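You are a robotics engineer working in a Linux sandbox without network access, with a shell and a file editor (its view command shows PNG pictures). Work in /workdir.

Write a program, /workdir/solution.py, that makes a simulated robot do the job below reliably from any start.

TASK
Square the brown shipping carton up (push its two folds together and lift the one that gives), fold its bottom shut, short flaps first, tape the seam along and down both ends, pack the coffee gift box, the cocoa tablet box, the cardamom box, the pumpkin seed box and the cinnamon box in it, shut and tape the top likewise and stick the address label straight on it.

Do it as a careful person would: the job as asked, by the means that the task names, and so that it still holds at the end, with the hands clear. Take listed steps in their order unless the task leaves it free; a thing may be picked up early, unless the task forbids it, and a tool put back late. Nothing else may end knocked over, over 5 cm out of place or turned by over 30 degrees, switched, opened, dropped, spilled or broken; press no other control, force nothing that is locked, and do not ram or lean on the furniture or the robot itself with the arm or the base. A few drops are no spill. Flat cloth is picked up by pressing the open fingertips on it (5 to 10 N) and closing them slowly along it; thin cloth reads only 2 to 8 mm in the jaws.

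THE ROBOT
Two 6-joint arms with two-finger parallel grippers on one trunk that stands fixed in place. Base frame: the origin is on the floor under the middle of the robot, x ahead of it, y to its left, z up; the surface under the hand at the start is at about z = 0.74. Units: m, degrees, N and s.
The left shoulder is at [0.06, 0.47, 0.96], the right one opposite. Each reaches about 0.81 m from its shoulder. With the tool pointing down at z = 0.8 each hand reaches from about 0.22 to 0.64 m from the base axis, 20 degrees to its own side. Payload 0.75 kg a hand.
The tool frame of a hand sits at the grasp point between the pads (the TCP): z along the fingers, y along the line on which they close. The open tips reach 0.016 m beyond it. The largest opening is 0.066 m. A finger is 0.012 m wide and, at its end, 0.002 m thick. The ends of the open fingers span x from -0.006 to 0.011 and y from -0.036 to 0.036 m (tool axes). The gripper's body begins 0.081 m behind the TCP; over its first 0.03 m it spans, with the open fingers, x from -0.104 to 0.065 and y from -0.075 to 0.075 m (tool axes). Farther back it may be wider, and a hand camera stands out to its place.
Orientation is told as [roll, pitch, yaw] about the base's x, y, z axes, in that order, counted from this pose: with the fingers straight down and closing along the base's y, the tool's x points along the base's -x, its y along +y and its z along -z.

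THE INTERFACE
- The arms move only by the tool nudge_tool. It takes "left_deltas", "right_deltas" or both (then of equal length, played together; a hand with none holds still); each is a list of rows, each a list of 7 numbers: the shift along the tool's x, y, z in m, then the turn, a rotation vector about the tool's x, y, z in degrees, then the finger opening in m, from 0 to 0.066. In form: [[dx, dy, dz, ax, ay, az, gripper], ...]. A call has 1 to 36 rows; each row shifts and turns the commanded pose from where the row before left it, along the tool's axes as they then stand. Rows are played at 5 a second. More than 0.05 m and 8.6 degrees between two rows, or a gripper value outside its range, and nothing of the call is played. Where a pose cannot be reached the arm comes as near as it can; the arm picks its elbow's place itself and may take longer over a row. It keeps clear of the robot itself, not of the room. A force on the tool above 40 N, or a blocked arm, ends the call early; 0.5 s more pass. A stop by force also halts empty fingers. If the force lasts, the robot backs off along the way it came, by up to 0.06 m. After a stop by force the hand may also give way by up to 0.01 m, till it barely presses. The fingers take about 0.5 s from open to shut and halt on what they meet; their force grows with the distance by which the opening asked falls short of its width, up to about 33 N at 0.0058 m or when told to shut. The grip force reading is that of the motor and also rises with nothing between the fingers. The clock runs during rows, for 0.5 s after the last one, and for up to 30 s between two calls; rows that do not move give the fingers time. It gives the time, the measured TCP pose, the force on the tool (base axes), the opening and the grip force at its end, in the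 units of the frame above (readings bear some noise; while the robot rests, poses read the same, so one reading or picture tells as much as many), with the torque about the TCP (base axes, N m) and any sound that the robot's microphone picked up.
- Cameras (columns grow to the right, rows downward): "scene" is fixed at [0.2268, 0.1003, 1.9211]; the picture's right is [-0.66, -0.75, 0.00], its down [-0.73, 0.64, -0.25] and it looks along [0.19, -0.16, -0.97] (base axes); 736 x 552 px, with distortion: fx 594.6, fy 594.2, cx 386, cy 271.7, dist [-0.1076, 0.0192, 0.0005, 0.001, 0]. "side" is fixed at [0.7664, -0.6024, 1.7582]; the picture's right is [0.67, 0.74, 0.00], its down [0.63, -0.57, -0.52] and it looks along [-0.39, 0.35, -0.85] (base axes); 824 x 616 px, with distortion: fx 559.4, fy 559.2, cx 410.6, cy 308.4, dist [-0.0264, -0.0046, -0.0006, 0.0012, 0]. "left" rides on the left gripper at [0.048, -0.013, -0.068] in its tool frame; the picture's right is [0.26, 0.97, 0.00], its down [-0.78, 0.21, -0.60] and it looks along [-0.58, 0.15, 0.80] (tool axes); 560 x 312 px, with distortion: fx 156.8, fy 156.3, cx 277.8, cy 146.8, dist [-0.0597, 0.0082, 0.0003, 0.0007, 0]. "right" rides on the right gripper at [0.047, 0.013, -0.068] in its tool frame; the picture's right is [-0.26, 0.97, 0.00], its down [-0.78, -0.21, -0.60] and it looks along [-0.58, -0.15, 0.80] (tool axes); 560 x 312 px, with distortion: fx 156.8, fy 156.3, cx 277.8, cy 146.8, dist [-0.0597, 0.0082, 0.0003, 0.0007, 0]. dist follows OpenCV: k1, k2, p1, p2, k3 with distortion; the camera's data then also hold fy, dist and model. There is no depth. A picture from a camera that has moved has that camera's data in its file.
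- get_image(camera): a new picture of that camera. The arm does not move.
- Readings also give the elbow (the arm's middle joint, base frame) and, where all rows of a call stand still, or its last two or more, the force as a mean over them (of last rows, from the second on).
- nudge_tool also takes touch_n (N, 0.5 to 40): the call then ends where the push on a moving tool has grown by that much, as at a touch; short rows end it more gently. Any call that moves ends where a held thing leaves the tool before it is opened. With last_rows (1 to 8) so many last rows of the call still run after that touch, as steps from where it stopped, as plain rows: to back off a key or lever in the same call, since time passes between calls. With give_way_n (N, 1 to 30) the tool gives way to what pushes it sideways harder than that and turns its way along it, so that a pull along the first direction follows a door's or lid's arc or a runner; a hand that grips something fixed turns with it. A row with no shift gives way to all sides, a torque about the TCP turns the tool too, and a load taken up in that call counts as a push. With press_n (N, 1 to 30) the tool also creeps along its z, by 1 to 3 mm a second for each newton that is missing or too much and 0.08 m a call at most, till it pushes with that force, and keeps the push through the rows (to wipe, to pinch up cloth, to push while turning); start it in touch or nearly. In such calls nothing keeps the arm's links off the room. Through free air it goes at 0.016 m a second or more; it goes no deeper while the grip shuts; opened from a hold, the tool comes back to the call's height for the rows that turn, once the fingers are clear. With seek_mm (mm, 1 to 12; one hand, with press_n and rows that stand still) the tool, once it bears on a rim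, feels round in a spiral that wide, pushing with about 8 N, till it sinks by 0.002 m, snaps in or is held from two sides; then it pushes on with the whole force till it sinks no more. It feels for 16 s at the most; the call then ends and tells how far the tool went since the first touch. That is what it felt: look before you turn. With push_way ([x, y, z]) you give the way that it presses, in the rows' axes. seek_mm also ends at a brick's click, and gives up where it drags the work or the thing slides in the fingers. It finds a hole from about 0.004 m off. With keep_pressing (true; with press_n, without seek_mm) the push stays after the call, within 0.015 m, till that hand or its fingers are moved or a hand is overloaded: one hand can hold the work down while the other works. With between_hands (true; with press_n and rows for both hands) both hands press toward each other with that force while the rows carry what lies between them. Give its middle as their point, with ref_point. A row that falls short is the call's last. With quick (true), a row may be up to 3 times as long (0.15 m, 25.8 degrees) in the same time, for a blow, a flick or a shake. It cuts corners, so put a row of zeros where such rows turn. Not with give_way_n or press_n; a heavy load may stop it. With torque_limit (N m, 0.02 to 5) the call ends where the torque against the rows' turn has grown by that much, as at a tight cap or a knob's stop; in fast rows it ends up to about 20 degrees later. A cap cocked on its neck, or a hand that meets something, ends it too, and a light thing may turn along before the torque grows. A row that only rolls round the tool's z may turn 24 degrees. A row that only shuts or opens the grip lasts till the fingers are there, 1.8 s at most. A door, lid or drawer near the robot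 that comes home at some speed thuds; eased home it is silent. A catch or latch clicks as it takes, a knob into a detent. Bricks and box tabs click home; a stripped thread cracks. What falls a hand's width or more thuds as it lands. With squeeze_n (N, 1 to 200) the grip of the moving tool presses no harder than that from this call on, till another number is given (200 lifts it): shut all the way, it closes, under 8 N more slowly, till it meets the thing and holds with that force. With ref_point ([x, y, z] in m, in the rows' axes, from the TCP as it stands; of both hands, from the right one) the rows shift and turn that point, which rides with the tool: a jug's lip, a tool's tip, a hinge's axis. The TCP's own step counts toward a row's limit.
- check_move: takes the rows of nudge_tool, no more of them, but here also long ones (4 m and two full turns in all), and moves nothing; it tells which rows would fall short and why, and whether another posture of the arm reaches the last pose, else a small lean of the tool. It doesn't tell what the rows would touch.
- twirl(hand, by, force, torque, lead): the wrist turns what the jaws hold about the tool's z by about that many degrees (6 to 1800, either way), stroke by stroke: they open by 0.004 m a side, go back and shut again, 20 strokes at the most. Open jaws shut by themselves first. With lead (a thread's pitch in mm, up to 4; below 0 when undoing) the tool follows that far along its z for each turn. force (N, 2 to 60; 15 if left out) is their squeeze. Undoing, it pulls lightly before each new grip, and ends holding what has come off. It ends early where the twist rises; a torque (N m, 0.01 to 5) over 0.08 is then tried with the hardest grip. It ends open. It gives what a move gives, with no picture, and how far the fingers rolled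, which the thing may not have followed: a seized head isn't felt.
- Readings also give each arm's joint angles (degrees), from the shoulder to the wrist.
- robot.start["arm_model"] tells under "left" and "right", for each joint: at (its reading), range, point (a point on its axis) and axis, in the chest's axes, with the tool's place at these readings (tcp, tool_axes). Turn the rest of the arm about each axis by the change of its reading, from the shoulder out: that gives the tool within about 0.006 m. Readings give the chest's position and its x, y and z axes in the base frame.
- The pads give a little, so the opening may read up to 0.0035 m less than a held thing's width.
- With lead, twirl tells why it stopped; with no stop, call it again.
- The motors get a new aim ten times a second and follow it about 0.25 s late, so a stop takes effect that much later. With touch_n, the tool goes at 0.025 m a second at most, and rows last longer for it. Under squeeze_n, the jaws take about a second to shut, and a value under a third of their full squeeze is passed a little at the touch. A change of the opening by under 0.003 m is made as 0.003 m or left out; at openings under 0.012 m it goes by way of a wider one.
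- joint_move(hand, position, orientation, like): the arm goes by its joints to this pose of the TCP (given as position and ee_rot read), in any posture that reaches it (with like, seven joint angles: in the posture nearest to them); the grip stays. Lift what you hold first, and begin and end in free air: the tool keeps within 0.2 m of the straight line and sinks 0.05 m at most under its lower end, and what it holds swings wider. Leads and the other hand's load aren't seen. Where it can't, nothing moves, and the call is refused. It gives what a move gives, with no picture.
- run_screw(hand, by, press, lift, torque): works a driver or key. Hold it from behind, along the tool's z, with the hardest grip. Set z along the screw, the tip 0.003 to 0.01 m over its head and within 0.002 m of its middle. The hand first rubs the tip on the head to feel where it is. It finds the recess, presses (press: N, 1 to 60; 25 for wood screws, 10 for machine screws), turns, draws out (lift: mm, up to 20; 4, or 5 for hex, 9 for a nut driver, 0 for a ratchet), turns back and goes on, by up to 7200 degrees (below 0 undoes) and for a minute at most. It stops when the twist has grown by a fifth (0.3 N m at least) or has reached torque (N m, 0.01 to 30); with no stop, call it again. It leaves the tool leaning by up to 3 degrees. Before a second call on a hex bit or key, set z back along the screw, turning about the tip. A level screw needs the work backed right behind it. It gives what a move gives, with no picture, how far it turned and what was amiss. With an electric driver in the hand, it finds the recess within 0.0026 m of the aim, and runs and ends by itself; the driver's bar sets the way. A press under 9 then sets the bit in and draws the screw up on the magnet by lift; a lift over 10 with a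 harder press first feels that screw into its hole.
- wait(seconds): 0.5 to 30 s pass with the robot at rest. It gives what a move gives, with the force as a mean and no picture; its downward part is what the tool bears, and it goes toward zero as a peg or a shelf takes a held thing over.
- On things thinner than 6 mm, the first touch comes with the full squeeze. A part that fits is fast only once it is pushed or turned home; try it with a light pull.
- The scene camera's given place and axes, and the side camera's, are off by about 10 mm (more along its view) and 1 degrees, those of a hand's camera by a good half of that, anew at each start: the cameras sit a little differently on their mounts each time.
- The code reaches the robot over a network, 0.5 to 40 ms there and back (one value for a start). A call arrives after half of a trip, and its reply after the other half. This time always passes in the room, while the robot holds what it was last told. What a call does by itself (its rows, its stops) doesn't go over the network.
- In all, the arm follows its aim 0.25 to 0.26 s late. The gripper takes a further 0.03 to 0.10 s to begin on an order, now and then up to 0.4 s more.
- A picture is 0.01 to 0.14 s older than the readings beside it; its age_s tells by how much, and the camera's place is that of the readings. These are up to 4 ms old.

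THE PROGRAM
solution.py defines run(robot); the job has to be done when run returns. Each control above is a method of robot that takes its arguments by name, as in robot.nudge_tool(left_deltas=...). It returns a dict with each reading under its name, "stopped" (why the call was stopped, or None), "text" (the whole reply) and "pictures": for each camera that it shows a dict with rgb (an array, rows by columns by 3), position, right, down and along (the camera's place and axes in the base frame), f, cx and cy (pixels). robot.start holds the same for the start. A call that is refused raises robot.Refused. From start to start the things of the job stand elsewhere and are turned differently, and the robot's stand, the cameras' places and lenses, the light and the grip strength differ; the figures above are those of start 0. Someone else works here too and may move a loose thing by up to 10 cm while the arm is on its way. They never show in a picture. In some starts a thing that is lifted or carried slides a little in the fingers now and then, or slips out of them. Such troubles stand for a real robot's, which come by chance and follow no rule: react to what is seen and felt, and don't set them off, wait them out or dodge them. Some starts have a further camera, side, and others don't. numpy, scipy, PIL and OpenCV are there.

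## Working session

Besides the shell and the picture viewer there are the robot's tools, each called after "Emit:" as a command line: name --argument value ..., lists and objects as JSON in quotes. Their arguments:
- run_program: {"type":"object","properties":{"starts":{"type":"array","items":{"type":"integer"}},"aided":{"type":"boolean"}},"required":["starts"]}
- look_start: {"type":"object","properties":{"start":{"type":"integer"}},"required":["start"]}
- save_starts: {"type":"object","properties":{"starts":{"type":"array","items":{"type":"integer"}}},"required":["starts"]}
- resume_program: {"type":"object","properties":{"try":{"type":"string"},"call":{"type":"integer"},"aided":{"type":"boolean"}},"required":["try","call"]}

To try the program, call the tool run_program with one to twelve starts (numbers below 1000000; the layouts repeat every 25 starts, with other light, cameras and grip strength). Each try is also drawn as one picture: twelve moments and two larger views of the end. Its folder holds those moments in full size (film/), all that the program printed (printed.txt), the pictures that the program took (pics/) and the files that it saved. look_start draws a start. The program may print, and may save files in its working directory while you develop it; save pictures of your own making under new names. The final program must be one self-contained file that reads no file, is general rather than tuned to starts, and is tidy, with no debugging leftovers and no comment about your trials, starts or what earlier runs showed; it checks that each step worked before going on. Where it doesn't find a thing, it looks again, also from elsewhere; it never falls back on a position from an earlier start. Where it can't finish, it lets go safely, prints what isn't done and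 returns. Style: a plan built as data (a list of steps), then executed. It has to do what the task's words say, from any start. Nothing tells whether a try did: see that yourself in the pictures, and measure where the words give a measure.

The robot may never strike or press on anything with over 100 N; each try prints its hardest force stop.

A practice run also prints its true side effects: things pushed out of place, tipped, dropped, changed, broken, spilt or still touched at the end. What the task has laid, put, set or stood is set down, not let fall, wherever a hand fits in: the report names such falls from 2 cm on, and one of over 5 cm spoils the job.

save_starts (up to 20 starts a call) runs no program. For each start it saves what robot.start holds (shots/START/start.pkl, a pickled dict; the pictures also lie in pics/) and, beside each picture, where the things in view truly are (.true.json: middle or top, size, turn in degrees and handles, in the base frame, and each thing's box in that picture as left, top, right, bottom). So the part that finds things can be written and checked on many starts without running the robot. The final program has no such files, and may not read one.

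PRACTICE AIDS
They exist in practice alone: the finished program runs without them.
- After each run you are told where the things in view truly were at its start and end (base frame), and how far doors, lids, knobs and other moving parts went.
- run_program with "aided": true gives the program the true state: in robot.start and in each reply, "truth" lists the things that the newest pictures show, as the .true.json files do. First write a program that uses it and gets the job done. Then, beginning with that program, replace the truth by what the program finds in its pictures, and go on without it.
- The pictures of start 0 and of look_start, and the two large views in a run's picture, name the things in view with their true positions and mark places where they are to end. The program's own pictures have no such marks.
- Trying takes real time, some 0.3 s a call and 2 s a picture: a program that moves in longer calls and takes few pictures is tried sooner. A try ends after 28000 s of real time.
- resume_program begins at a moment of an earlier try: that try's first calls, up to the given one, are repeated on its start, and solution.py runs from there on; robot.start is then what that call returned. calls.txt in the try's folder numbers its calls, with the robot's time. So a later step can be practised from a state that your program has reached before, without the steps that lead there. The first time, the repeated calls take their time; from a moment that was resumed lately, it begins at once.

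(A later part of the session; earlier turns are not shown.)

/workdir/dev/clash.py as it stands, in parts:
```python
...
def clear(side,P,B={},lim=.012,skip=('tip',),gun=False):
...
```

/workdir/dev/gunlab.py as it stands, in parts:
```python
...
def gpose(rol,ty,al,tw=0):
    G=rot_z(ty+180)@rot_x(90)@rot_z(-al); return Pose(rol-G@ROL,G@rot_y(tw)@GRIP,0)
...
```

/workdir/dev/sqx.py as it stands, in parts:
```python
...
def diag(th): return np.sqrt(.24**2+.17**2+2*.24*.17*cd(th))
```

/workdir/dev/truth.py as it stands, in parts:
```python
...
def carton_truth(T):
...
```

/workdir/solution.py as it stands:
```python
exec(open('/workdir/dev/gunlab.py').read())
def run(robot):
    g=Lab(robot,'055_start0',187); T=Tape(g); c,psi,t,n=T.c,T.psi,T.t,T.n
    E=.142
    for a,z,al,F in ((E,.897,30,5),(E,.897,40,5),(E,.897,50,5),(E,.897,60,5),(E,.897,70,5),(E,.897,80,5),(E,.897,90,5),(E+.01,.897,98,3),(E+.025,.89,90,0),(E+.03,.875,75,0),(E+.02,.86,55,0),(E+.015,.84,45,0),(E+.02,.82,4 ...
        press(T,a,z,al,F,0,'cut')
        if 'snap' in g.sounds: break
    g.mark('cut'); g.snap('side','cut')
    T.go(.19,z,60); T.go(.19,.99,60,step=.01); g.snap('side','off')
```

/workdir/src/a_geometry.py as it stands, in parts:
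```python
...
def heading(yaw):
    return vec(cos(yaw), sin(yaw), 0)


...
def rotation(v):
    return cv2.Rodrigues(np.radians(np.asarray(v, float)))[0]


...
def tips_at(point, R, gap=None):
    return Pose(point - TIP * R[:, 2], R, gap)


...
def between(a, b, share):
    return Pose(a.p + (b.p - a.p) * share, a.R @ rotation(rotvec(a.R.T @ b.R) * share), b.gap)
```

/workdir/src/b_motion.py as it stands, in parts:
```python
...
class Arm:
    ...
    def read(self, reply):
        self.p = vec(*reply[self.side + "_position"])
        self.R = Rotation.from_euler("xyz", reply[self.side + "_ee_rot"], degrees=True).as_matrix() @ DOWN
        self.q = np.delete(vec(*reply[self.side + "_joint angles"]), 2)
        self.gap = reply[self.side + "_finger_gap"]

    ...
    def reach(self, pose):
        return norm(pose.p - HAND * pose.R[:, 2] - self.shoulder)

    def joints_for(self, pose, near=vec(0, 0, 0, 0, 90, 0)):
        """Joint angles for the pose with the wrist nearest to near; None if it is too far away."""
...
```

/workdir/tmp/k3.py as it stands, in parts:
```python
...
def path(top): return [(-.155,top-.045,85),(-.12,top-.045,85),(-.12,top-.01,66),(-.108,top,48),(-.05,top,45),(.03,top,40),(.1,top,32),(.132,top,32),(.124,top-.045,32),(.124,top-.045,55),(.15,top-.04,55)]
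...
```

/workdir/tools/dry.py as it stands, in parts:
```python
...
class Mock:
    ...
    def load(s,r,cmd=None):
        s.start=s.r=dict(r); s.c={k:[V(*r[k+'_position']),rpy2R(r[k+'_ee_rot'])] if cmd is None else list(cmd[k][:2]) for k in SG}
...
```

```bash
cd /workdir && cat > tmp/t1.py <<'EOF'
exec(open('/workdir/dev/gunlab.py').read())
L=Arm('left');Rr=Arm('right')
def path_check(arm,Ps,near=vec(0,0,0,0,90,0)):
    q=near; worst=0; m=999; jump=0; Q=[]
    for a,b in zip(Ps,Ps[1:]):
        for s in np.linspace(0,1,7):
            P=between(a,b,s); worst=max(worst,arm.reach(P)); q1=arm.joints_for(P,q)
            if q1 is None: return 9,-99,None
            if Q: jump=max(jump,np.abs(q1-q).max())
            q=q1; Q.append(q); m=min(m,(q-JOINT_MIN).min(),(JOINT_MAX-q).min())
    Q=np.array(Q)
    return round(worst,3),round(m),round(jump),round(np.abs(Q[:,4]).min())
def flip(c,psi,s,d,p0=35,p1=35,first=1,mid=0):
    t=heading(psi); n=heading(psi-90); out=[]
    for z,ro,p in [(.876,0,p0)]+[(.945,r,np.interp(r,[0,90,180],[p0,mid,-p1])) for r in range(0,181,15)]+[(.795,180,-p1)]:
        up=rotation(n*ro*d)@Z
        out.append(tips_at(c+z*Z+s*.08*n,aim(-s*n*cos(p)-up*sin(p),x=first*up),.06))
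    return out
for c,psi in((vec(.41,-.03,0),150),(vec(.41,-.06,0),155),(vec(.41,.03,0),150),(vec(.43,0,0),160),(vec(.39,0,0),145)):
    t=heading(psi); n=heading(psi-90); print(c[:2],psi)
    for d in(1,-1):
        print(' flip',d,[path_check(a,flip(c,psi,s,d)) for a,s in((L,1),(Rr,-1))])
    for S in(.949,.866):
        Ps=[gpose(c+a*t+z*Z,psi,al) for a,z,al in((-.17,S-.065,85),(-.115,S,85),(-.07,S,78),(.04,S,56),(.135,S,34),(.15,S-.07,28),(.125,S-.05,56),(.19,S+.05,56))]
        print(' tape',path_check(Rr,Ps,vec(20,0,118,0,-28,0)),[clear('right',P,gun=True,lim=.02) for P in Ps[-3:-2]],Rr.joints_for(Ps[-3],vec(0,0,0,40,-50,-80)).round())
EOF
python tmp/t1.py
```

```text
[ 0.41 -0.03] 150
 flip 1 [(0.601, -4, 357, 73), (0.329, -5, 359, 11)]
 flip -1 [(0.601, 2, 4, 73), (0.329, -5, 359, 11)]
 tape (0.458, 41, 14, 26) [[]] [ 91.  29. 104.  42. -51. -91.]
 tape (0.445, 30, 9, 39) [['rail-plate:-0', 'gun-plate:10']] [ 91.  40. 103.  37. -60. -83.]
[ 0.41 -0.06] 155
 flip 1 [(0.59, -4, 357, 65), (0.319, -4, 354, 20)]
 flip -1 [(0.59, 7, 4, 65), (0.319, 9, 13, 20)]
 tape (0.47, 44, 13, 28) [[]] [ 91.  21. 119.  33. -55. -82.]
 tape (0.457, 35, 9, 39) [['rail-plate:-0', 'gun-plate:6']] [ 91.  34. 118.  29. -66. -75.]
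[0.41 0.03] 150
 flip 1 [(0.575, -5, 357, 75), (0.372, -5, 358, 6)]
 flip -1 [(0.575, 12, 4, 75), (0.372, 7, 165, 6)]
 tape (0.507, 32, 14, 22) [[]] [ 91.  38.  87.  47. -45. -99.]
 tape (0.48, 22, 10, 35) [['rail-plate:-0', 'gun-plate:10']] [ 91.  48.  86.  41. -52. -90.]
[0.43 0.  ] 160
 flip 1 [(0.556, -5, 357, 65), (0.379, -4, 353, 21)]
 flip -1 [(0.556, 17, 4, 65), (0.379, 15, 11, 21)]
 tape (0.533, 31, 12, 21) [[]] [ 87.  24. 112.  23. -49. -78.]
 tape (0.522, 25, 9, 34) [['rail-plate:-0', 'gun-plate:13']] [ 87.  37. 111.  20. -60. -72.]
[0.39 0.  ] 145
 flip 1 [(0.594, -5, 357, 78), (0.336, -5, 358, 3)]
 flip -1 [(0.594, 6, 4, 78), (0.336, -5, 157, 3)]
 tape (0.506, 32, 14, 23) [[]] [  94.   38.   86.   55.  -50. -104.]
 tape (0.482, 22, 10, 38) [['rail-plate:-0', 'gun-plate:4']] [ 94.  48.  86.  49. -56. -95.]
```

```bash
cd /workdir && ls runs/029_start0 | head -20; ls tmp dev | tr '\n' ' '; for r in 029 032 037 040 041 042; do echo "#### $r"; cat runs/${r}_start0/solution.py 2>/dev/null | grep -v '^import\|^from\|^sys.path' ; done | cut -c1-260
```

```text
calls.txt
data.pkl
film
film.png
im01_a_side.pkl
im01_a_side.png
im02_in_right.pkl
im02_in_right.png
im03_b_side.pkl
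im03_b_side.png
im04_c_side.pkl
im04_c_side.png
log.txt
pics
printed.txt
solution.py
state_down.pkl
state_hang.pkl
dev: __pycache__ clash.py core0.py fold.py geo.py gunlab.py gunx.py lab.py sqx.py truth.py  tmp: a.png b.png dry j.py j2.py j3.py k.py k2.py k3.py k4.py m.png t1.py t2.py #### 029
def run(robot):
    g=resumed2(robot,'026_start0',30); g.snap('side','a'); g.angles('s')
    C=carton_truth(g.truth); R,t,th=C['R'],C['t'],C['th']
    G0=V(-.136+.035,-.085,.0033+.17*sd(th)); E=V(.136,0,0)
    def P(b,pitch,gap,back=0,d=V(0,0,0)):
        z=V(cd(pitch),0,-sd(pitch)); Q=aim(z,x=[0,FL,0])
        return (t+R@(E+Ry(b)@(G0-E)-back*z)+d,R@Q,gap)
    FL=1
    for FL in (1,-1): g.log(FL,[ik('right',*P(b,p,0)[:2],V(0,0,0,0,90,0)).round(0) for b,p in((0,45),(45,45))])
    FL=-1
    g.go(left=(V(.35,.25,1.05),DOWN,.066),joint=True)
    g.go(right=P(0,45,.066,.06,V(0,0,.06)),joint=True)
    T=P(0,45,.066,.06); g.go(right=T,hold=1); settle(g,2,right=T); g.show()
    off=g.cmd['right'][0]-T[0]
    g.go(right=P(0,45,.066,0,off),v=.01,hold=1); g.angles('in'); g.show(); g.snap('right','in')
    for b,gap in((10,.05),(20,.04),(30,.025),(40,0)):
        g.go(right=P(b,45,gap,0,off),v=.012,hold=1); g.angles('b%d'%b)
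    g.go(right=(None,None),hold=3); g.show(); g.snap('side','b')
    for b in (55,70,80,90):
        g.go(right=P(b,b,0,0,off+V(-.22*(b-40)/50,.08*(b-40)/50,.02)),v=.015,w=4,hold=1); g.angles('b%d'%b)
    g.snap('side','c'); g.show(); g.mark('hang')
    g.go(right=(g.cmd['right'][0]+V(0,0,-.03),None),v=.005,hold=1); g.angles('down'); g.show(); g.mark('down')
#### 032
def run(robot):
    g=resumed2(robot,'029_start0',49); g.snap('side','a'); g.angles('s')
    p=g.cmd["right"][0]+V(.0,.02,0)
    g.go(right=(p,None),hold=1); g.go(right=(p+V(0,0,-.014),None),v=.004,hold=1); g.show(); g.angles('down')
    g.go(right=(None,None,.03),hold=2); g.go(right=(p+V(-.008,-.08,.045),None)); g.angles('free'); g.mark('stand')
    for top in (90,120,150):
        C=carton_truth(g.truth); K=corners(C); u=K['B']-K['C']; u[2]=0; a=yawof(u); c=V(*C['c'][:2],.89); op=.03
        def cup(th,back=0,up=0):
            r=diag(th)/2-op/2/np.tan(np.radians(th/2))+back+.004
            return dict(left=tip(c+r*hd(a)+V(0,0,up),lean(a+180,50),op),right=tip(c-r*hd(a)+V(0,0,up),lean(a,50),op))
        th=C['th']; pen=op/2/np.tan(np.radians(th/2))
        g.go(**cup(th,pen+.02,.14 if top==90 else 0),joint=True); T=cup(th,pen+.015); g.go(**T,hold=1); settle(g,1,**T); g.show()
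        for t in list(np.arange(th,top-10,20))+[top]:
            g.go(**cup(t,-.004),v=.008,hold=1); g.angles('  t%d'%t)
        g.show(); g.snap('side','top%d'%top); g.mark('top%d'%top)
        g.go(**cup(30,.05),v=.008,hold=2); g.angles('rel')
#### 037
def run(robot):
    g=resumed2(robot,'034_start0',64); g.snap('side','a'); g.angles('s')
    c,psi,th=standing(g)
    both=lambda c,psi,th,z,gap:dict(left=shortpinch(c,psi,th,'left',z,gap,14,.01,-1),right=shortpinch(c,psi,th,'right',z,gap,25,-.01,-1))
    c1=V(.41,-.015,0)
    g.go(**seq([both(c+(c1-c)*u,p,t,1.0,0) for u,p,t in((.5,88,60),(1,92,90),(1,85,120),(1,80,143))]),v=.012,w=5,hold=2); g.angles('over')
    g.go(**both(c1,92,92,1.0,0),w=5,hold=1); g.angles('back')
    g.go(**both(c1,92,92,.98,0),v=.005,hold=1); g.go(**both(c1,92,92,.98,.03),hold=2); g.angles('rel')
    g.go(**{k:(g.cmd[k][0]-.07*g.cmd[k][1][:,2],None) for k in SG}); g.mark('square')
    c,psi,th=standing(g,c1,92,90)
    def S(a,r,off=0,dz=0):
        pitch=np.interp(a,[0,30,90],[55,55,85])
        return dict(left=push(c,psi,.12,.923,a,r,pitch,off,dz),right=push(c,psi+180,.12,.923,a,r,pitch,off,dz))
    T=S(0,.06,.04,.06); g.log('DRY',[ik(k,*t[:2]).round(0) for k,t in T.items()])
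    g.go(**T,joint=True); T=S(0,.06,.015); g.go(**T,hold=1); settle(g,1,**T); g.show(); g.mark('pre')
    for a in (0,15,30,45,60,75,90):
        g.go(**S(a,.06),v=.006,hold=1); g.angles('a%d'%a)
        if a in(15,45,90): g.snap('side','a%d'%a); g.show()
    g.mark('s90')
    g.go(**seq([S(a,.06) for a in np.linspace(90,25,5)]),v=.012,hold=2); g.angles('  rel')
#### 040
def run(robot):
    g=resumed2(robot,'039_start0',99); g.snap('side','a'); g.angles('s')
    c,psi,th=standing(g)
    D=lambda *x,**k:deep(c,psi,.923,*x,**k)
    g.go(**seq([D(a,r,pitch=p) for a,r,p in((70,.06,78),(90,.055,82),(110,.05,86))]),v=.012)
    for a,r,p in ((140,.045,92),(160,.045,98),(175,.045,103),(190,.045,104)):
        g.go(**D(a,r,pitch=p),v=.006,hold=1); g.angles('a%d'%a); err(g); g.log('DRY gap',hands_gap(g.cmd['left'],g.cmd['right']))
    g.snap('side','deep')
    g.go(**seq([D(a,.05,pitch=p) for a,p in((140,92),(110,86),(80,82),(50,75))]),v=.012,hold=2); g.angles('  rel')
    g.go(**D(30,.06,.01,.06,pitch=65)); g.mark('short')
    c,psi,th=standing(g); L=lambda *x:longs(c,psi,.927,*x)
    g.go(**{k:(t[0]-.08*t[1][:,2],t[1],0) for k,t in L(0,.065,.015).items()},joint=True); T=L(0,.065,.015); g.go(**T,hold=1); settle(g,1,**T); g.mark('pre')
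    for a in (0,15,30,45,60,75,90,97):
        g.go(**L(a,.062),v=.006,hold=1); g.angles('L%d'%a); err(g)
        if a in(30,97): g.snap('side','a%d'%a)
        if np.linalg.norm(g.p('left')-g.cmd['left'][0])>.035: break
    g.mark('long')
#### 041
def run(robot):
    g=resumed2(robot,'040_start0',108); g.snap('side','a'); g.angles('s')
    c,psi,th=standing(g)
    T=longpinch(c,psi,.99,.04,.07); U={k:(t[0]-.07*t[1][:,2],t[1],.04) for k,t in T.items()}
    g.log('DRY',[ik(k,*t[:2]).round(0) for k,t in U.items()])
    g.go(**U,joint=True,hold=1); settle(g,1,**U); g.go(**T,v=.01,hold=1); g.go(**longpinch(c,psi,.99,0,.07),hold=3); g.show()
    c1=V(.425,-.05,0)
    g.go(**seq([longpinch(c+(c1-c)*u,psi+(140-psi)*u,1.005,0,.07) for u in(0,.25,.5,.75,1)]),v=.012,w=5,hold=1)
    g.go(**longpinch(c1,140,.982,0,.07),v=.005,hold=1); T=longpinch(c1,140,.982,.03,.07); g.go(**T,hold=2); g.angles('turned')
    g.go(**{k:(t[0]-.08*t[1][:,2],None) for k,t in T.items()}); g.mark('turned')
    c,psi,th=standing(g,c1,140,90); L=lambda *x:longs2(c,psi,.927,*x)
    T=L(0,.065,.03,.06); g.log('DRY',[ik(k,*t[:2]).round(0) for k,t in T.items()])
    g.go(**T,joint=True); T=L(0,.065,.015); g.go(**T,hold=1); settle(g,1,**T); g.mark('pre')
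    for a in (0,15,30,45,60,75,90,100):
        g.go(**L(a,.062),v=.006,hold=1); g.angles('L%d'%a); err(g)
        if a in(30,100): g.snap('side','a%d'%a)
        if np.linalg.norm(g.p('left')-g.cmd['left'][0])>.035: break
    g.mark('long'); g.log('DRY gap',hands_gap(g.cmd['left'],g.cmd['right']))
#### 042
def run(robot):
    g=resumed2(robot,'041_start0',130); g.snap('side','a'); g.angles('s')
    c,psi,th=standing(g); t=hd(psi); n=hd(psi-90)
    g.go(right=tip(c-.045*n-.035*t+.912*Z,lean(psi-90,60),0),left=seamhold(c,psi,.912,.02,0,.02,out=14),v=.006,hold=1); g.angles('slide'); err(g)
    g.go(left=seamhold(c,psi,.922,.04,.05,.0,out=14),v=.006,hold=3); g.angles('open'); err(g)
    g.go(left=seamhold(c,psi,.912,.05,.05,-.004,out=0),v=.006,hold=1); g.angles('level'); err(g)
    g.go(right=tip(c-.09*n-.05*t+1.03*Z,lean(psi-90,60),0),v=.015,hold=1); g.angles('free'); err(g); g.mark('held'); g.snap('side','held')
    g.go(right=(V(.40,-.42,.98),DOWN,.05),joint=True); g.snap('side','b')
    pickgun(g,40); g.go(right=(g.cmd['right'][0]+.08*Z,None)); g.mark('gun')
    T=gpose(c-.19*t+.90*Z,psi,90); g.log('DRY',ik('right',*T[:2]).round(0),g.q('right'))
    g.go(right=T,joint=True,v=.015,w=5,hold=1); settle(g,1,right=T); gun(g,'pre'); g.mark('pre'); g.snap('side','pre'); g.snap('right','pre'); g.snap('left','pre')
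```

```bash
cd /workdir && for r in 026 034 039; do echo "#### $r"; cat runs/${r}_start0/solution.py | grep -v '^import\|^from\|^sys.path' | cut -c1-230; done; for r in 026 029 034 037 039 040; do echo "## $r"; grep -E 'th=' runs/${r}_start0/log.txt | sed -E 's/top=\[[^]]*\]//; s/ +/ /g' | cut -c1-105 | head -12; done
```

```text
#### 026
def run(robot):
    g=resumed2(robot,'022_start0',12); g.snap('side','a'); g.warn=False
    c,M=frame(g); RR=lambda l:M@aim([0,sd(l),-cd(l)],x=[0,-1,0]); op=.04
    RL=lambda l:M@aim([0,-sd(l),-cd(l)],x=[0,1,0])
    sh=lambda a:-.08*np.clip((a-25)/50,0,1)
    L=lambda a,s:tip(c+M@V(-.005,.122+s,.741),RL(np.clip(a-40,15,47)))
    A=lambda a,s,dz:tip(c+M@V(0,s-.12-.17*cd(a)-.008,.745+.17*sd(a)-dz),RR(0),op)
    for a in (35,45,55,65,75,85,90,95):
        g.go(left=L(a,sh(a)),right=A(a,sh(a),.005+.035*np.clip((a-35)/50,0,1)),v=.006,hold=1); g.angles('a%d'%a)
    g.show(); g.snap('side','top')
    for a in (80,70,60,50,40,30):
        g.go(right=A(a,-.08,.03),v=.008,hold=1); g.angles('back%d'%a)
    p=g.cmd['left'][0]; q=g.cmd['right'][0]
    g.go(left=(p+V(0,.03,.02),None),right=(q+V(0,-.03,.01),None),v=.01); g.angles('off')
    g.go(left=(p+V(0,.07,.17),None),right=(q+V(0,-.06,.15),None)); g.angles('off'); g.mark('set')
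    g.call('wait',seconds=30); g.angles('30s')
    g.snap('side','e')
#### 034
def run(robot):
    g=resumed2(robot,'032_start0',54); g.snap('side','a'); g.angles('s')
    g.go(right=(g.cmd['right'][0]+V(0,-.03,.05),None)); c,psi,th=standing(g)
    def both(c,psi,th,z,gap,back=0):
        T=dict(left=shortpinch(c,psi,th,'left',z,gap,14,.01,-1),right=shortpinch(c,psi,th,'right',z,gap,25,-.01,-1))
        return T
    T=both(c,psi,th,1.05,.04)
    T['left']=(T['left'][0]+.03*hd(psi+th),T['left'][1],.04)
    g.log('DRY',[ik(k,*t[:2]) for k,t in T.items()])
    g.go(**T,joint=True,hold=1); g.snap('left','pre'); g.snap('right','pre'); g.snap('side','pre'); c,psi,th=standing(g); g.angles('pre')
    T=both(c,psi,th,1.033,.04); g.go(**T,hold=1); settle(g,1,**T); g.show()
    T=both(c,psi,th,.985,.04); g.go(**T,v=.01,hold=1); g.show()
    g.go(**both(c,psi,th,.985,0),hold=3); g.angles('pinch'); g.show()
    c1=V(.42,-.06,0)
    for u,p,t in((.2,90,60),(.4,95,90),(.6,100,115),(.8,103,132),(.9,120,110),(1,140,90)):
        g.go(**both(c+(c1-c)*u,p,t,1.0,0),v=.012,w=5,hold=1); g.angles('  t%d'%t)
    g.show()
    g.go(**both(c1,140,90,.98,0),v=.005,hold=1); g.go(**both(c1,140,90,.98,.03),hold=2); g.angles('rel'); g.show(); g.mark('square'); g.snap('side','sq')
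#### 039
def run(robot):
    g=resumed2(robot,'038_start0',85); g.snap('side','a'); g.angles('s')
    c,psi,th=standing(g)
    g.go(**{k:(g.cmd[k][0]+V(0,-.03*SG[k],.06),None) for k in SG})
    D=lambda *x,**k:deep(c,psi,.923,*x,**k)
    T=D(30,.06,.01,.06,pitch=65); g.log('DRY',[ik(k,*t[:2]).round(0) for k,t in T.items()])
    g.go(**T,joint=True); T=D(35,.06,.012,pitch=70); g.go(**T,hold=1); settle(g,1,**T); g.mark('pre')
    for a,r,p in ((50,.06,72),(70,.06,78),(90,.055,82),(110,.05,84),(130,.045,86),(145,.04,86)):
        g.go(**D(a,r,pitch=p),v=.006,hold=1); g.angles('a%d'%a); err(g)
    g.snap('side','deep')
    g.go(**seq([D(a,.05) for a in(110,80,50)]),v=.012,hold=2); g.angles('  rel')
    g.go(**D(30,.06,.01,.06,pitch=65)); g.mark('short')
    c,psi,th=standing(g); L=lambda *x:longs(c,psi,.927,*x)
    g.go(**{k:(t[0]-.08*t[1][:,2],t[1],0) for k,t in L(0,.065,.015).items()},joint=True); T=L(0,.065,.015); g.go(**T,hold=1); settle(g,1,**T); g.mark('pre')
    for a in (0,15,30,45,60,75,90,97):
        g.go(**L(a,.062),v=.006,hold=1); g.angles('L%d'%a); err(g)
        if a in(30,97): g.snap('side','a%d'%a)
    g.mark('long')
## 026
a35 th=18.9 c=[ 0.468 -0.116 0.789] long=[ 0.05 0.99 -0.09] 
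a45 th=26.4 c=[ 0.467 -0.123 0.795] long=[ 0.07 1. -0.07] fb=0 lb=0 rb=0 bt=0 lt=-0 rt=0
a55 th=43.1 c=[ 0.469 -0.127 0.802] long=[0.07 1. 0. ] fb=0 lb=0 rb=0 bt=0 lt=-0 rt=0
a65 th=50.8 c=[ 0.473 -0.131 0.81 ] long=[0.08 1. 0.01] bb=0 fb=0 lb=0 rb=0 bt=0 lt=-0 rt=0
a75 th=59.8 c=[ 0.477 -0.133 0.818] long=[0.08 1. 0.02] bb=0 fb=0 lb=0 rb=0 bt=0 lt=-0 rt=0
a85 th=76.4 c=[ 0.48 -0.115 0.829] long=[0.08 1. 0.03] bb=0 fb=0 lb=0 rb=0 bt=0 lt=-0 rt=0
a90 th=84.2 c=[ 0.48 -0.106 0.831] long=[0.08 1. 0.03] bb=0 fb=0 lb=0 rb=0 bt=0 lt=-0 rt=0
a95 th=90.7 c=[ 0.481 -0.098 0.832] long=[0.08 1. 0.03] bb=0 fb=0 lb=0 rb=0 bt=0 lt=-0 rt=0
back80 th=75.1 c=[ 0.479 -0.12 0.828] long=[0.08 1. 0.03] lb=0 rb=0 bt=0 lt=-0 rt=0
back70 th=64.6 c=[ 0.476 -0.138 0.823] long=[0.07 1. 0.03] lb=0 rb=0 bt=0 lt=-0 rt=0
back60 th=53.9 c=[ 0.475 -0.152 0.814] long=[0.07 1. 0.03] lb=0 rb=0 lt=-0 rt=0
back50 th=46.0 c=[ 0.473 -0.165 0.806] long=[0.06 1. 0.03] lb=0 rb=0 lt=-0 rt=0
## 029
s th=26.4 c=[ 0.471 -0.185 0.781] long=[ 0.06 1. -0. ] lb=0 rb=0 lt=-0
in th=26.4 c=[ 0.471 -0.185 0.781] long=[ 0.06 1. -0. ] bb=0 fb=0 lb=0 rb=0 bt=0
b10 th=32.7 c=[ 0.479 -0.185 0.793] long=[0.02 1. 0. ] bb=-0 fb=0 lb=0 rb=0 bt=0
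b20 th=33.9 c=[ 0.499 -0.187 0.811] long=[0.01 1. 0. ] bb=-1 fb=0 lb=0 rb=0 bt=0
b30 th=33.2 c=[ 0.521 -0.189 0.828] long=[ 0.02 1. -0. ] bb=-2 fb=0 lb=0 rb=0 bt=0
b40 th=18.1 c=[ 0.534 -0.181 0.849] long=[0.08 1. 0.02] bb=-4
b55 th=31.6 c=[ 0.497 -0.167 0.874] long=[0.09 1. 0.01] bb=-4 fb=0 lb=0 rb=0 bt=-0
b70 th=35.1 c=[ 0.458 -0.145 0.885] long=[0.1 1. 0.01] bb=-4 fb=0 lb=0 rb=0 bt=-0
b80 th=35.1 c=[ 0.437 -0.131 0.885] long=[0.1 0.99 0.01] bb=-4 fb=0 lb=0 rb=0 bt=-0
b90 th=36.0 c=[ 0.415 -0.115 0.881] long=[ 0.11 0.99 -0. ] bb=-4 fb=0 lb=0 rb=0 bt=-0
down th=33.6 c=[ 0.419 -0.113 0.877] long=[ 0.1 0.99 -0. ] bb=0 fb=0 lb=0 rb=0 bt=1
## 034
s th=34.0 c=[ 0.417 -0.093 0.876] long=[ 0.11 0.99 -0. ] bb=-0 fb=0 lb=0 rb=0 bt=-0 rt=1
pre th=34.0 c=[ 0.417 -0.093 0.876] long=[ 0.11 0.99 -0. ] bb=-0 fb=0 lb=0 rb=0 rt=1
pinch th=31.0 c=[ 0.416 -0.09 0.876] long=[0.09 1. 0. ] bb=-0 fb=-0 lb=1 rb=-0 lt=-1
 t60 th=55.5 c=[ 0.416 -0.084 0.882] long=[-0.02 1. 0.04] bb=-0 fb=-0 lb=-0 rb=3 lt=-1
 t90 th=84.1 c=[ 0.414 -0.077 0.89 ] long=[-0.12 0.99 0.09] bb=-0 fb=-0 lb=-2 rb=4 lt=-1
 t115 th=110.3 c=[ 0.41 -0.073 0.895] long=[-0.19 0.97 0.13] bb=-0 fb=-0 lb=-6 rb=6 lt=-1
 t132 th=128.5 c=[ 0.412 -0.07 0.899] long=[-0.22 0.97 0.1 ] bb=-0 fb=-2 lb=-5 rb=5 lt=-1 rt=-0
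 t110 th=107.2 c=[ 0.416 -0.069 0.888] long=[-0.5 0.87 0.04] bb=-0 fb=-2 lb=0 rb=1 lt=-1
 t90 th=88.0 c=[ 0.413 -0.062 0.897] long=[-0.76 0.64 0.11] bb=-0 fb=-2 lb=-6 rb=5 lt=-1
rel th=82.5 c=[ 0.414 -0.063 0.876] long=[-0.8 0.6 0. ] bb=-0 fb=-2 lb=-0 rb=0 lt=-1
## 037
s th=31.0 c=[ 0.416 -0.09 0.876] long=[0.09 1. 0. ] bb=-0 fb=-0 lb=1 rb=-0 lt=-1
over th=135.0 c=[ 0.403 -0.014 0.895] long=[0.13 0.98 0.13] bb=-0 fb=-4 lb=-7 rb=8 lt=-1
back th=89.4 c=[ 0.408 -0.015 0.891] long=[-0.04 1. 0.05] bb=-0 fb=-1 lb=-0 rb=2 lt=-1
rel th=84.9 c=[ 0.408 -0.014 0.876] long=[-0.08 1. 0. ] bb=-0 fb=-1 lb=1 rb=-0 lt=-1
a0 th=83.0 c=[ 0.403 -0.021 0.876] long=[-0.17 0.98 -0. ] bb=-0 fb=-1 lb=1 rb=0 rt=1
a15 th=70.3 c=[ 0.393 -0.016 0.876] long=[-0.39 0.92 -0. ] bb=-0 fb=-1 lb=5 rb=5 rt=1
a30 th=54.4 c=[ 0.389 -0.018 0.876] long=[-0.66 0.75 -0. ] bb=-1 fb=-1 lb=4 rb=3 rt=1
a45 th=42.8 c=[ 0.377 -0.018 0.876] long=[-0.78 0.63 -0. ] bb=-1 fb=-1 lb=2 rb=2 rt=1
a60 th=38.6 c=[ 0.391 -0.02 0.876] long=[-0.9 0.44 -0. ] bb=-1 fb=-1 lb=2 rb=2 rt=1
a75 th=43.4 c=[ 0.403 -0.027 0.876] long=[-0.9 0.43 -0. ] bb=-1 fb=0 lb=2 rb=1 rt=1
a90 th=44.7 c=[ 0.41 -0.029 0.876] long=[-0.9 0.43 -0. ] bb=-1 fb=1 lb=2 rb=1 rt=1
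 rel th=47.8 c=[ 0.419 -0.03 0.876] long=[-0.91 0.43 -0. ] bb=-1 fb=1 lb=2 rb=1 rt=1
## 039
s th=85.7 c=[ 0.408 -0.015 0.876] long=[-0.08 1. 0. ] bb=-3 fb=-2 lb=37 rb=38 lt=-1 rt=1
a50 th=85.6 c=[ 0.41 -0.017 0.876] long=[-0.08 1. -0. ] bb=-3 fb=-2 lb=47 rb=48 rt=1
a70 th=86.4 c=[ 0.411 -0.018 0.876] long=[-0.08 1. -0. ] bb=-3 fb=-2 lb=63 rb=66 rt=1
a90 th=87.3 c=[ 0.41 -0.018 0.876] long=[-0.07 1. -0. ] bb=-3 fb=-2 lb=76 rb=79 rt=1
a110 th=87.7 c=[ 0.41 -0.018 0.876] long=[-0.07 1. 0. ] bb=-3 fb=-2 lb=95 rb=93 lt=-1
a130 th=87.7 c=[ 0.409 -0.018 0.876] long=[-0.07 1. 0. ] bb=-3 fb=-2 lb=113 rb=112 lt=-1
a145 th=87.5 c=[ 0.408 -0.018 0.876] long=[-0.07 1. 0. ] bb=-3 lb=143 rb=136 lt=-1 rt=1
 rel th=87.6 c=[ 0.409 -0.017 0.876] long=[-0.07 1. 0. ] bb=-3 fb=-1 lb=75 rb=71 lt=-1
L0 th=89.5 c=[ 0.408 -0.02 0.877] long=[-0.07 1. -0. ] bb=6 fb=8 lb=75 rb=71 ft=2
L15 th=89.7 c=[ 0.414 -0.012 0.876] long=[-0.16 0.99 0. ] bb=7 fb=8 lb=75 rb=72 ft=2
L30 th=89.7 c=[ 0.422 -0.001 0.876] long=[-0.26 0.97 0. ] bb=7 fb=9 lb=75 rb=72 ft=2
L45 th=89.7 c=[0.429 0.005 0.876] long=[-0.34 0.94 0. ] bb=8 fb=9 lb=75 rb=72 ft=1
## 040
s th=87.6 c=[ 0.409 -0.017 0.876] long=[-0.07 1. 0. ] bb=-3 fb=-1 lb=75 rb=71 lt=-1
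a140 th=87.6 c=[ 0.408 -0.017 0.876] long=[-0.07 1. -0. ] bb=-3 fb=-1 lb=123 rb=127 rt=1
a160 th=87.4 c=[ 0.408 -0.018 0.876] long=[-0.07 1. 0. ] fb=-1 lb=144 rb=149 lt=-1 rt=1
a175 th=87.4 c=[ 0.408 -0.018 0.876] long=[-0.07 1. 0. ] fb=-1 lb=160 rb=166 lt=-1 rt=1
a190 th=87.3 c=[ 0.408 -0.018 0.876] long=[-0.07 1. 0. ] fb=-1 lb=172 rb=172 lt=-1 rt=1
 rel th=87.7 c=[ 0.409 -0.016 0.876] long=[-0.06 1. 0. ] bb=-3 fb=-1 lb=104 rb=104 lt=-1
L0 th=87.7 c=[ 0.406 -0.015 0.876] long=[-0.13 0.99 0. ] bb=4 fb=6 lb=104 rb=104 bt=0
L15 th=87.6 c=[ 0.407 -0.013 0.876] long=[-0.22 0.97 0. ] bb=11 fb=15 lb=104 rb=104 bt=0
L30 th=87.7 c=[ 0.403 -0.014 0.876] long=[-0.28 0.96 -0. ] bb=20 fb=28 lb=104 rb=104 bt=0
L45 th=87.7 c=[ 0.394 -0.016 0.876] long=[-0.3 0.95 0. ] bb=24 fb=48 lb=95 rb=94 bt=-1
L60 th=87.7 c=[ 0.368 -0.026 0.876] long=[-0.29 0.96 0. ] bb=20 fb=46 lb=95 rb=94 bt=-2
L75 th=87.7 c=[ 0.369 -0.026 0.876] long=[-0.29 0.96 0. ] bb=23 fb=53 lb=94 rb=94 bt=-2
```

```bash
cd /workdir && python - <<'EOF'
import sys,json,glob,numpy as np
sys.path.insert(0,'dev'); from truth import carton_truth
for s in range(25):
    T={}
    for f in glob.glob('shots/%d/pics/*.true.json'%s):
        for t in json.load(open(f))['things']: T[t['name']]=t
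    C=carton_truth(T); R=C['R']; o=C['t']
    B={n[:4]:np.round(t['centre'][:2],2).tolist() for n,t in T.items() if n.endswith('box') or 'label' in n}
    L=sorted([v for k,v in B.items() if k in('coff','coco','card')],key=lambda v:v[1]); Rr=sorted([v for k,v in B.items() if k in('pump','cinn')],key=lambda v:-v[1])
    print(s,o[:2].round(3),'yaw %.0f z%.0f'%(np.degrees(np.arctan2(R[1,0],R[0,0])),R[2,2]),'lab',B.get('addr'),round(T['address label']['yaw']),*L,'|',*Rr)
EOF
```

```text
0 [ 0.47  -0.035] yaw -0 z1 lab [0.58, 0.21] -90 [0.34, 0.26] [0.48, 0.37] [0.4, 0.42] | [0.57, -0.59] [0.38, -0.6]
1 [0.441 0.017] yaw -0 z1 lab [0.7, 0.26] -93 [0.52, 0.22] [0.4, 0.32] [0.59, 0.43] | [0.63, -0.53] [0.46, -0.55]
2 [0.366 0.089] yaw 18 z1 lab [0.55, 0.38] -71 [0.33, 0.32] [0.32, 0.5] [0.45, 0.51] | [0.66, -0.41] [0.38, -0.48]
3 [0.47  0.015] yaw -0 z1 lab [0.58, 0.26] -90 [0.33, 0.21] [0.48, 0.25] [0.4, 0.4] | [0.59, -0.54] [0.42, -0.58]
4 [0.367 0.116] yaw 24 z1 lab [0.6, 0.35] -110 [0.34, 0.3] [0.32, 0.41] [0.34, 0.52] | [0.53, -0.42] [0.4, -0.42]
5 [0.498 0.154] yaw 2 z1 lab [0.63, 0.41] -90 [0.49, 0.35] [0.57, 0.54] [0.39, 0.56] | [0.62, -0.41] [0.46, -0.44]
6 [0.399 0.03 ] yaw 5 z1 lab [0.64, 0.3] -62 [0.35, 0.22] [0.5, 0.29] [0.57, 0.47] | [0.34, -0.5] [0.62, -0.5]
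7 [ 0.52  -0.035] yaw -0 z1 lab [0.63, 0.21] -90 [0.39, 0.15] [0.53, 0.15] [0.42, 0.4] | [0.39, -0.6] [0.54, -0.61]
8 [0.463 0.056] yaw -0 z1 lab [0.65, 0.28] -72 [0.54, 0.28] [0.38, 0.44] [0.61, 0.45] | [0.65, -0.45] [0.42, -0.57]
9 [0.496 0.037] yaw 4 z1 lab [0.58, 0.35] -72 [0.46, 0.22] [0.35, 0.36] [0.46, 0.36] | [0.42, -0.48] [0.62, -0.51]
10 [0.47  0.015] yaw -0 z1 lab [0.58, 0.26] -90 [0.36, 0.18] [0.34, 0.33] [0.46, 0.37] | [0.33, -0.56] [0.54, -0.59]
11 [0.347 0.177] yaw 2 z1 lab [0.62, 0.39] -88 [0.39, 0.37] [0.3, 0.5] [0.41, 0.56] | [0.35, -0.32] [0.49, -0.36]
12 [0.47  0.165] yaw -0 z1 lab [0.58, 0.41] -90 [0.36, 0.34] [0.41, 0.49] [0.37, 0.61] | [0.59, -0.38] [0.32, -0.39]
13 [ 0.43 -0.03] yaw -19 z1 lab [0.5, 0.22] -98 [0.34, 0.27] [0.63, 0.34] [0.31, 0.38] | [0.42, -0.53] [0.36, -0.64]
14 [0.47  0.065] yaw -0 z1 lab [0.58, 0.31] -90 [0.35, 0.31] [0.34, 0.41] [0.48, 0.48] | [0.56, -0.52] [0.36, -0.54]
15 [0.47  0.115] yaw -0 z1 lab [0.58, 0.36] -90 [0.36, 0.3] [0.42, 0.38] [0.31, 0.54] | [0.35, -0.44] [0.48, -0.5]
16 [0.374 0.001] yaw 16 z1 lab [0.62, 0.28] -125 [0.38, 0.21] [0.5, 0.31] [0.32, 0.39] | [0.38, -0.52] [0.54, -0.6]
17 [0.491 0.042] yaw -4 z1 lab [0.63, 0.3] -119 [0.45, 0.22] [0.38, 0.37] [0.47, 0.44] | [0.45, -0.44] [0.33, -0.46]
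18 [0.47  0.065] yaw -0 z1 lab [0.58, 0.31] -90 [0.34, 0.29] [0.37, 0.43] [0.5, 0.48] | [0.34, -0.49] [0.52, -0.55]
19 [0.475 0.089] yaw 5 z1 lab [0.66, 0.28] -91 [0.45, 0.33] [0.53, 0.46] [0.36, 0.48] | [0.35, -0.44] [0.46, -0.55]
20 [0.47  0.115] yaw -0 z1 lab [0.58, 0.36] -90 [0.38, 0.3] [0.36, 0.39] [0.56, 0.49] | [0.56, -0.45] [0.39, -0.46]
21 [0.47  0.165] yaw -0 z1 lab [0.58, 0.41] -90 [0.44, 0.32] [0.54, 0.53] [0.37, 0.62] | [0.6, -0.35] [0.38, -0.41]
22 [0.484 0.14 ] yaw -3 z1 lab [0.57, 0.37] -81 [0.42, 0.3] [0.41, 0.4] [0.42, 0.51] | [0.6, -0.39] [0.52, -0.48]
23 [0.47  0.015] yaw -0 z1 lab [0.58, 0.26] -90 [0.45, 0.21] [0.48, 0.32] [0.38, 0.42] | [0.55, -0.56] [0.34, -0.57]
24 [0.47  0.165] yaw -0 z1 lab [0.58, 0.41] -90 [0.47, 0.38] [0.35, 0.42] [0.36, 0.52] | [0.55, -0.37] [0.45, -0.38]
```

```bash
cd /workdir && python - <<'EOF'
import cv2,numpy as np
ims=[cv2.resize(cv2.imread('shots/%d/pics/000_scene.png'%s),None,fx=.5,fy=.5,interpolation=cv2.INTER_AREA) for s in (1,2,3,4,5,6,7,8,9,10,11,12)]
cv2.imwrite('tmp/m.png',np.vstack([np.hstack(ims[i:i+4]) for i in(0,4,8)]))
EOF
```

```text
(no output)
```

View /workdir/tmp/m.png

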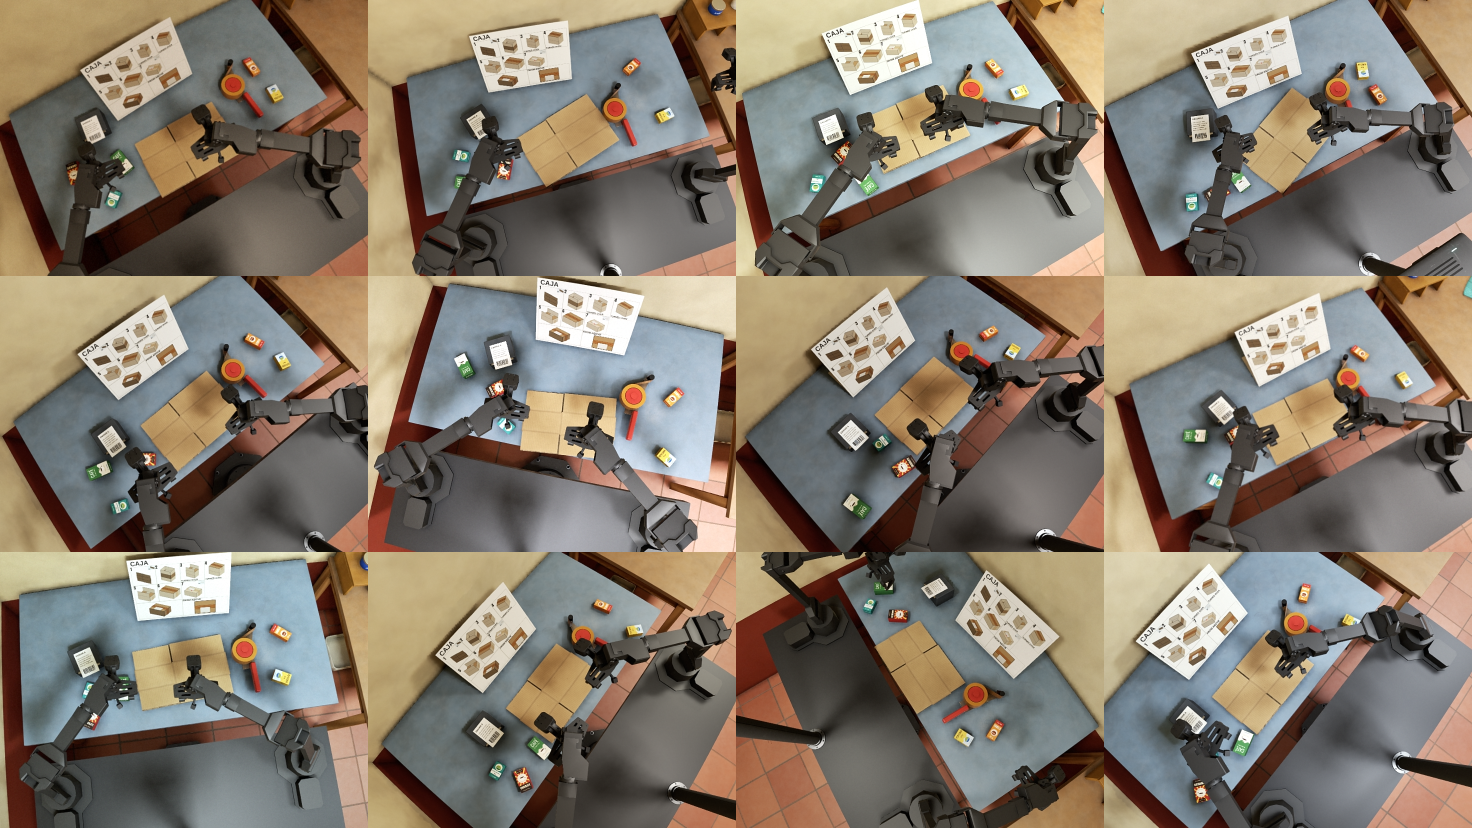

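```bash
cd /workdir && python - <<'EOF'
import cv2,numpy as np
ims=[cv2.resize(cv2.imread('shots/%d/pics/000_%s.png'%(s,c)),None,fx=.6,fy=.6,interpolation=cv2.INTER_AREA) for s in (1,4,7,11,13,22) for c in('left','right')]
cv2.imwrite('tmp/m.png',np.vstack([np.hstack(ims[i:i+4]) for i in(0,4,8)]))
import json; T=json.load(open('shots/1/pics/000_scene.true.json')); print([t for t in T['things'] if 'label' in t['name'] or 'coffee' in t['name']])
EOF
```

```text
[{'name': 'coffee gift box', 'centre': [0.525, 0.216, 0.76], 'size': [0.054, 0.1, 0.04], 'yaw': -79.0, 'tilt': 0, 'foot_top_z': [0.74, 0.78], 'box': [220, 299, 270, 351]}, {'name': 'address label', 'centre': [0.705, 0.259, 0.815], 'size': [0.076, 0.114, 0.0], 'yaw': -93.0, 'tilt': 0, 'foot_top_z': [0.814, 0.816], 'box': [161, 230, 210, 287]}]
```

View /workdir/tmp/m.png

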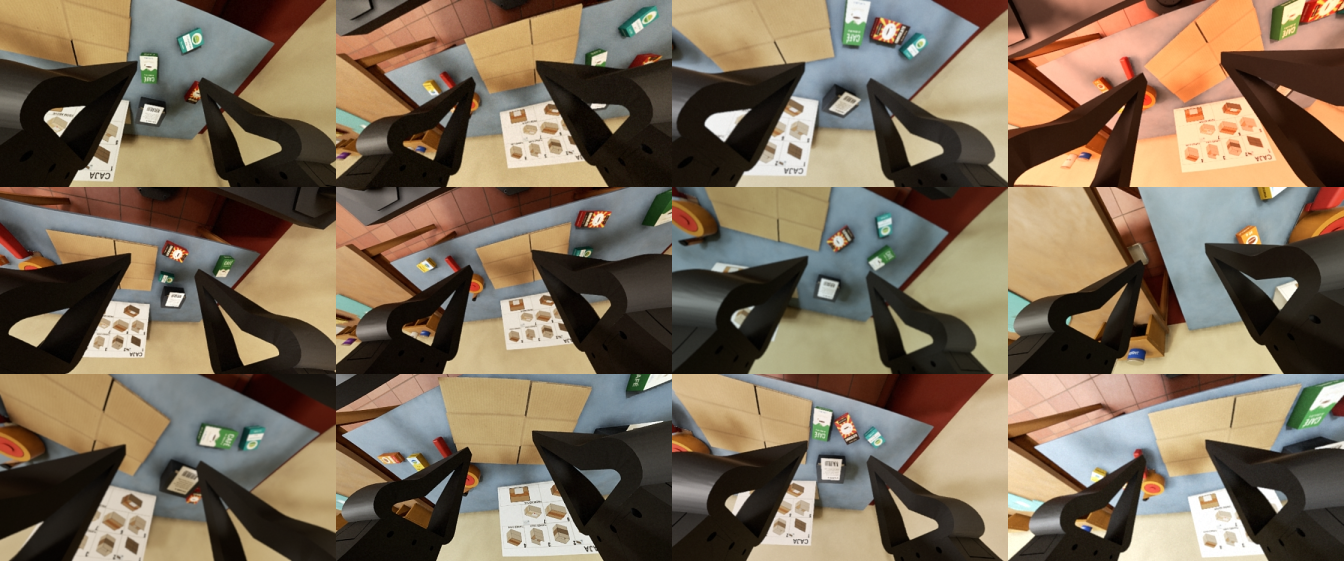

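Emit:
save_starts --starts '[40,41,42,43,44,45,46,47,48,49,50,51,52,53,54,55,56,57,58,59]'

```text
shots/40: start.pkl, pics/000_scene.true.json, pics/000_right.true.json, pics/000_left.true.json, pics/000_side.true.json
shots/41: start.pkl, pics/000_scene.true.json, pics/000_right.true.json, pics/000_left.true.json, pics/000_side.true.json
shots/42: start.pkl, pics/000_scene.true.json, pics/000_right.true.json, pics/000_left.true.json, pics/000_side.true.json
shots/43: start.pkl, pics/000_scene.true.json, pics/000_right.true.json, pics/000_left.true.json, pics/000_side.true.json
shots/44: start.pkl, pics/000_scene.true.json, pics/000_right.true.json, pics/000_left.true.json, pics/000_side.true.json
shots/45: start.pkl, pics/000_scene.true.json, pics/000_right.true.json, pics/000_left.true.json, pics/000_side.true.json
shots/46: start.pkl, pics/000_scene.true.json, pics/000_right.true.json, pics/000_left.true.json, pics/000_side.true.json
shots/47: start.pkl, pics/000_scene.true.json, pics/000_right.true.json, pics/000_left.true.json, pics/000_side.true.json
shots/48: start.pkl, pics/000_scene.true.json, pics/000_right.true.json, pics/000_left.true.json, pics/000_side.true.json
shots/49: start.pkl, pics/000_scene.true.json, pics/000_right.true.json, pics/000_left.true.json, pics/000_side.true.json
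shots/50: start.pkl, pics/000_scene.true.json, pics/000_right.true.json, pics/000_left.true.json, pics/000_side.true.json
shots/51: start.pkl, pics/000_scene.true.json, pics/000_right.true.json, pics/000_left.true.json, pics/000_side.true.json
shots/52: start.pkl, pics/000_scene.true.json, pics/000_right.true.json, pics/000_left.true.json, pics/000_side.true.json
shots/53: start.pkl, pics/000_scene.true.json, pics/000_right.true.json, pics/000_left.true.json, pics/000_side.true.json
shots/54: start.pkl, pics/000_scene.true.json, pics/000_right.true.json, pics/000_left.true.json, pics/000_side.true.json
shots/55: start.pkl, pics/000_scene.true.json, pics/000_right.true.json, pics/000_left.true.json, pics/000_side.true.json
shots/56: start.pkl, pics/000_scene.true.json, pics/000_right.true.json, pics/000_left.true.json, pics/000_side.true.json
shots/57: start.pkl, pics/000_scene.true.json, pics/000_right.true.json, pics/000_left.true.json, pics/000_side.true.json
shots/58: start.pkl, pics/000_scene.true.json, pics/000_right.true.json, pics/000_left.true.json, pics/000_side.true.json
shots/59: start.pkl, pics/000_scene.true.json, pics/000_right.true.json, pics/000_left.true.json, pics/000_side.true.json
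```

Emit:
save_starts --starts '[60,61,62,63,64,65,66,67,68,69,70,71,72,73,74,75,76,77,78,79]'

```text
shots/60: start.pkl, pics/000_scene.true.json, pics/000_right.true.json, pics/000_left.true.json, pics/000_side.true.json
shots/61: start.pkl, pics/000_scene.true.json, pics/000_right.true.json, pics/000_left.true.json, pics/000_side.true.json
shots/62: start.pkl, pics/000_scene.true.json, pics/000_right.true.json, pics/000_left.true.json, pics/000_side.true.json
shots/63: start.pkl, pics/000_scene.true.json, pics/000_right.true.json, pics/000_left.true.json, pics/000_side.true.json
shots/64: start.pkl, pics/000_scene.true.json, pics/000_right.true.json, pics/000_left.true.json, pics/000_side.true.json
shots/65: start.pkl, pics/000_scene.true.json, pics/000_right.true.json, pics/000_left.true.json, pics/000_side.true.json
shots/66: start.pkl, pics/000_scene.true.json, pics/000_right.true.json, pics/000_left.true.json, pics/000_side.true.json
shots/67: start.pkl, pics/000_scene.true.json, pics/000_right.true.json, pics/000_left.true.json, pics/000_side.true.json
shots/68: start.pkl, pics/000_scene.true.json, pics/000_right.true.json, pics/000_left.true.json, pics/000_side.true.json
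shots/69: start.pkl, pics/000_scene.true.json, pics/000_right.true.json, pics/000_left.true.json, pics/000_side.true.json
shots/70: start.pkl, pics/000_scene.true.json, pics/000_right.true.json, pics/000_left.true.json, pics/000_side.true.json
shots/71: start.pkl, pics/000_scene.true.json, pics/000_right.true.json, pics/000_left.true.json, pics/000_side.true.json
shots/72: start.pkl, pics/000_scene.true.json, pics/000_right.true.json, pics/000_left.true.json, pics/000_side.true.json
shots/73: start.pkl, pics/000_scene.true.json, pics/000_right.true.json, pics/000_left.true.json, pics/000_side.true.json
shots/74: start.pkl, pics/000_scene.true.json, pics/000_right.true.json, pics/000_left.true.json, pics/000_side.true.json
shots/75: start.pkl, pics/000_scene.true.json, pics/000_right.true.json, pics/000_left.true.json, pics/000_side.true.json
shots/76: start.pkl, pics/000_scene.true.json, pics/000_right.true.json, pics/000_left.true.json, pics/000_side.true.json
shots/77: start.pkl, pics/000_scene.true.json, pics/000_right.true.json, pics/000_left.true.json, pics/000_side.true.json
shots/78: start.pkl, pics/000_scene.true.json, pics/000_right.true.json, pics/000_left.true.json, pics/000_side.true.json
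shots/79: start.pkl, pics/000_scene.true.json, pics/000_right.true.json, pics/000_left.true.json, pics/000_side.true.json
```

```bash
cd /workdir && python - <<'EOF'
import cv2,numpy as np,pickle,glob
ims=[];P=[]
for s in range(80):
    r=pickle.load(open('shots/%d/start.pkl'%s,'rb')); p=r['pictures']['scene']; a=p['rgb']
    ims.append(cv2.resize(a[:,:,::-1],(138,104),interpolation=cv2.INTER_AREA)); P.append([*p['position'],p['f'],a.shape[1],a.shape[0],np.degrees(np.arccos(-p['along'][2])),'side' in r['pictures']])
cv2.imwrite('tmp/m.png',np.vstack([np.hstack(ims[i:i+10]) for i in range(0,80,10)]))
P=np.array(P); print(P.min(0).round(2),P.max(0).round(2))
for c in('left','right'):
    Q=[]
    for s in range(80):
        r=pickle.load(open('shots/%d/start.pkl'%s,'rb')); p=r['pictures'][c]
        from scipy.spatial.transform import Rotation as Ro
        R=Ro.from_euler('xyz',r[c+'_ee_rot'],degrees=True).as_matrix()@np.diag([-1,1,-1.])
        Q.append([*R.T@(np.array(p['position'])-r[c+'_position']),*R.T@p['along'],p['f'],p['rgb'].shape[1]])
    Q=np.array(Q); print(c,Q.min(0).round(3),Q.max(0).round(3))
EOF
```

```text
[-1.500e-01 -3.700e-01  1.820e+00  3.914e+02  7.360e+02  5.520e+02
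  3.530e+00  1.000e+00] [6.200e-01 4.800e-01 2.260e+00 6.982e+02 7.360e+02 5.520e+02 2.374e+01
 1.000e+00]
left [ 4.600e-02 -1.400e-02 -6.900e-02 -5.790e-01  1.510e-01  8.010e-01
  1.568e+02  5.600e+02] [ 4.900e-02 -1.100e-02 -6.800e-02 -5.750e-01  1.550e-01  8.040e-01
  1.568e+02  5.600e+02]
right [ 4.600e-02  1.200e-02 -6.800e-02 -5.790e-01 -1.550e-01  8.010e-01
  1.568e+02  5.600e+02] [ 4.800e-02  1.300e-02 -6.500e-02 -5.750e-01 -1.510e-01  8.040e-01
  1.568e+02  5.600e+02]
```

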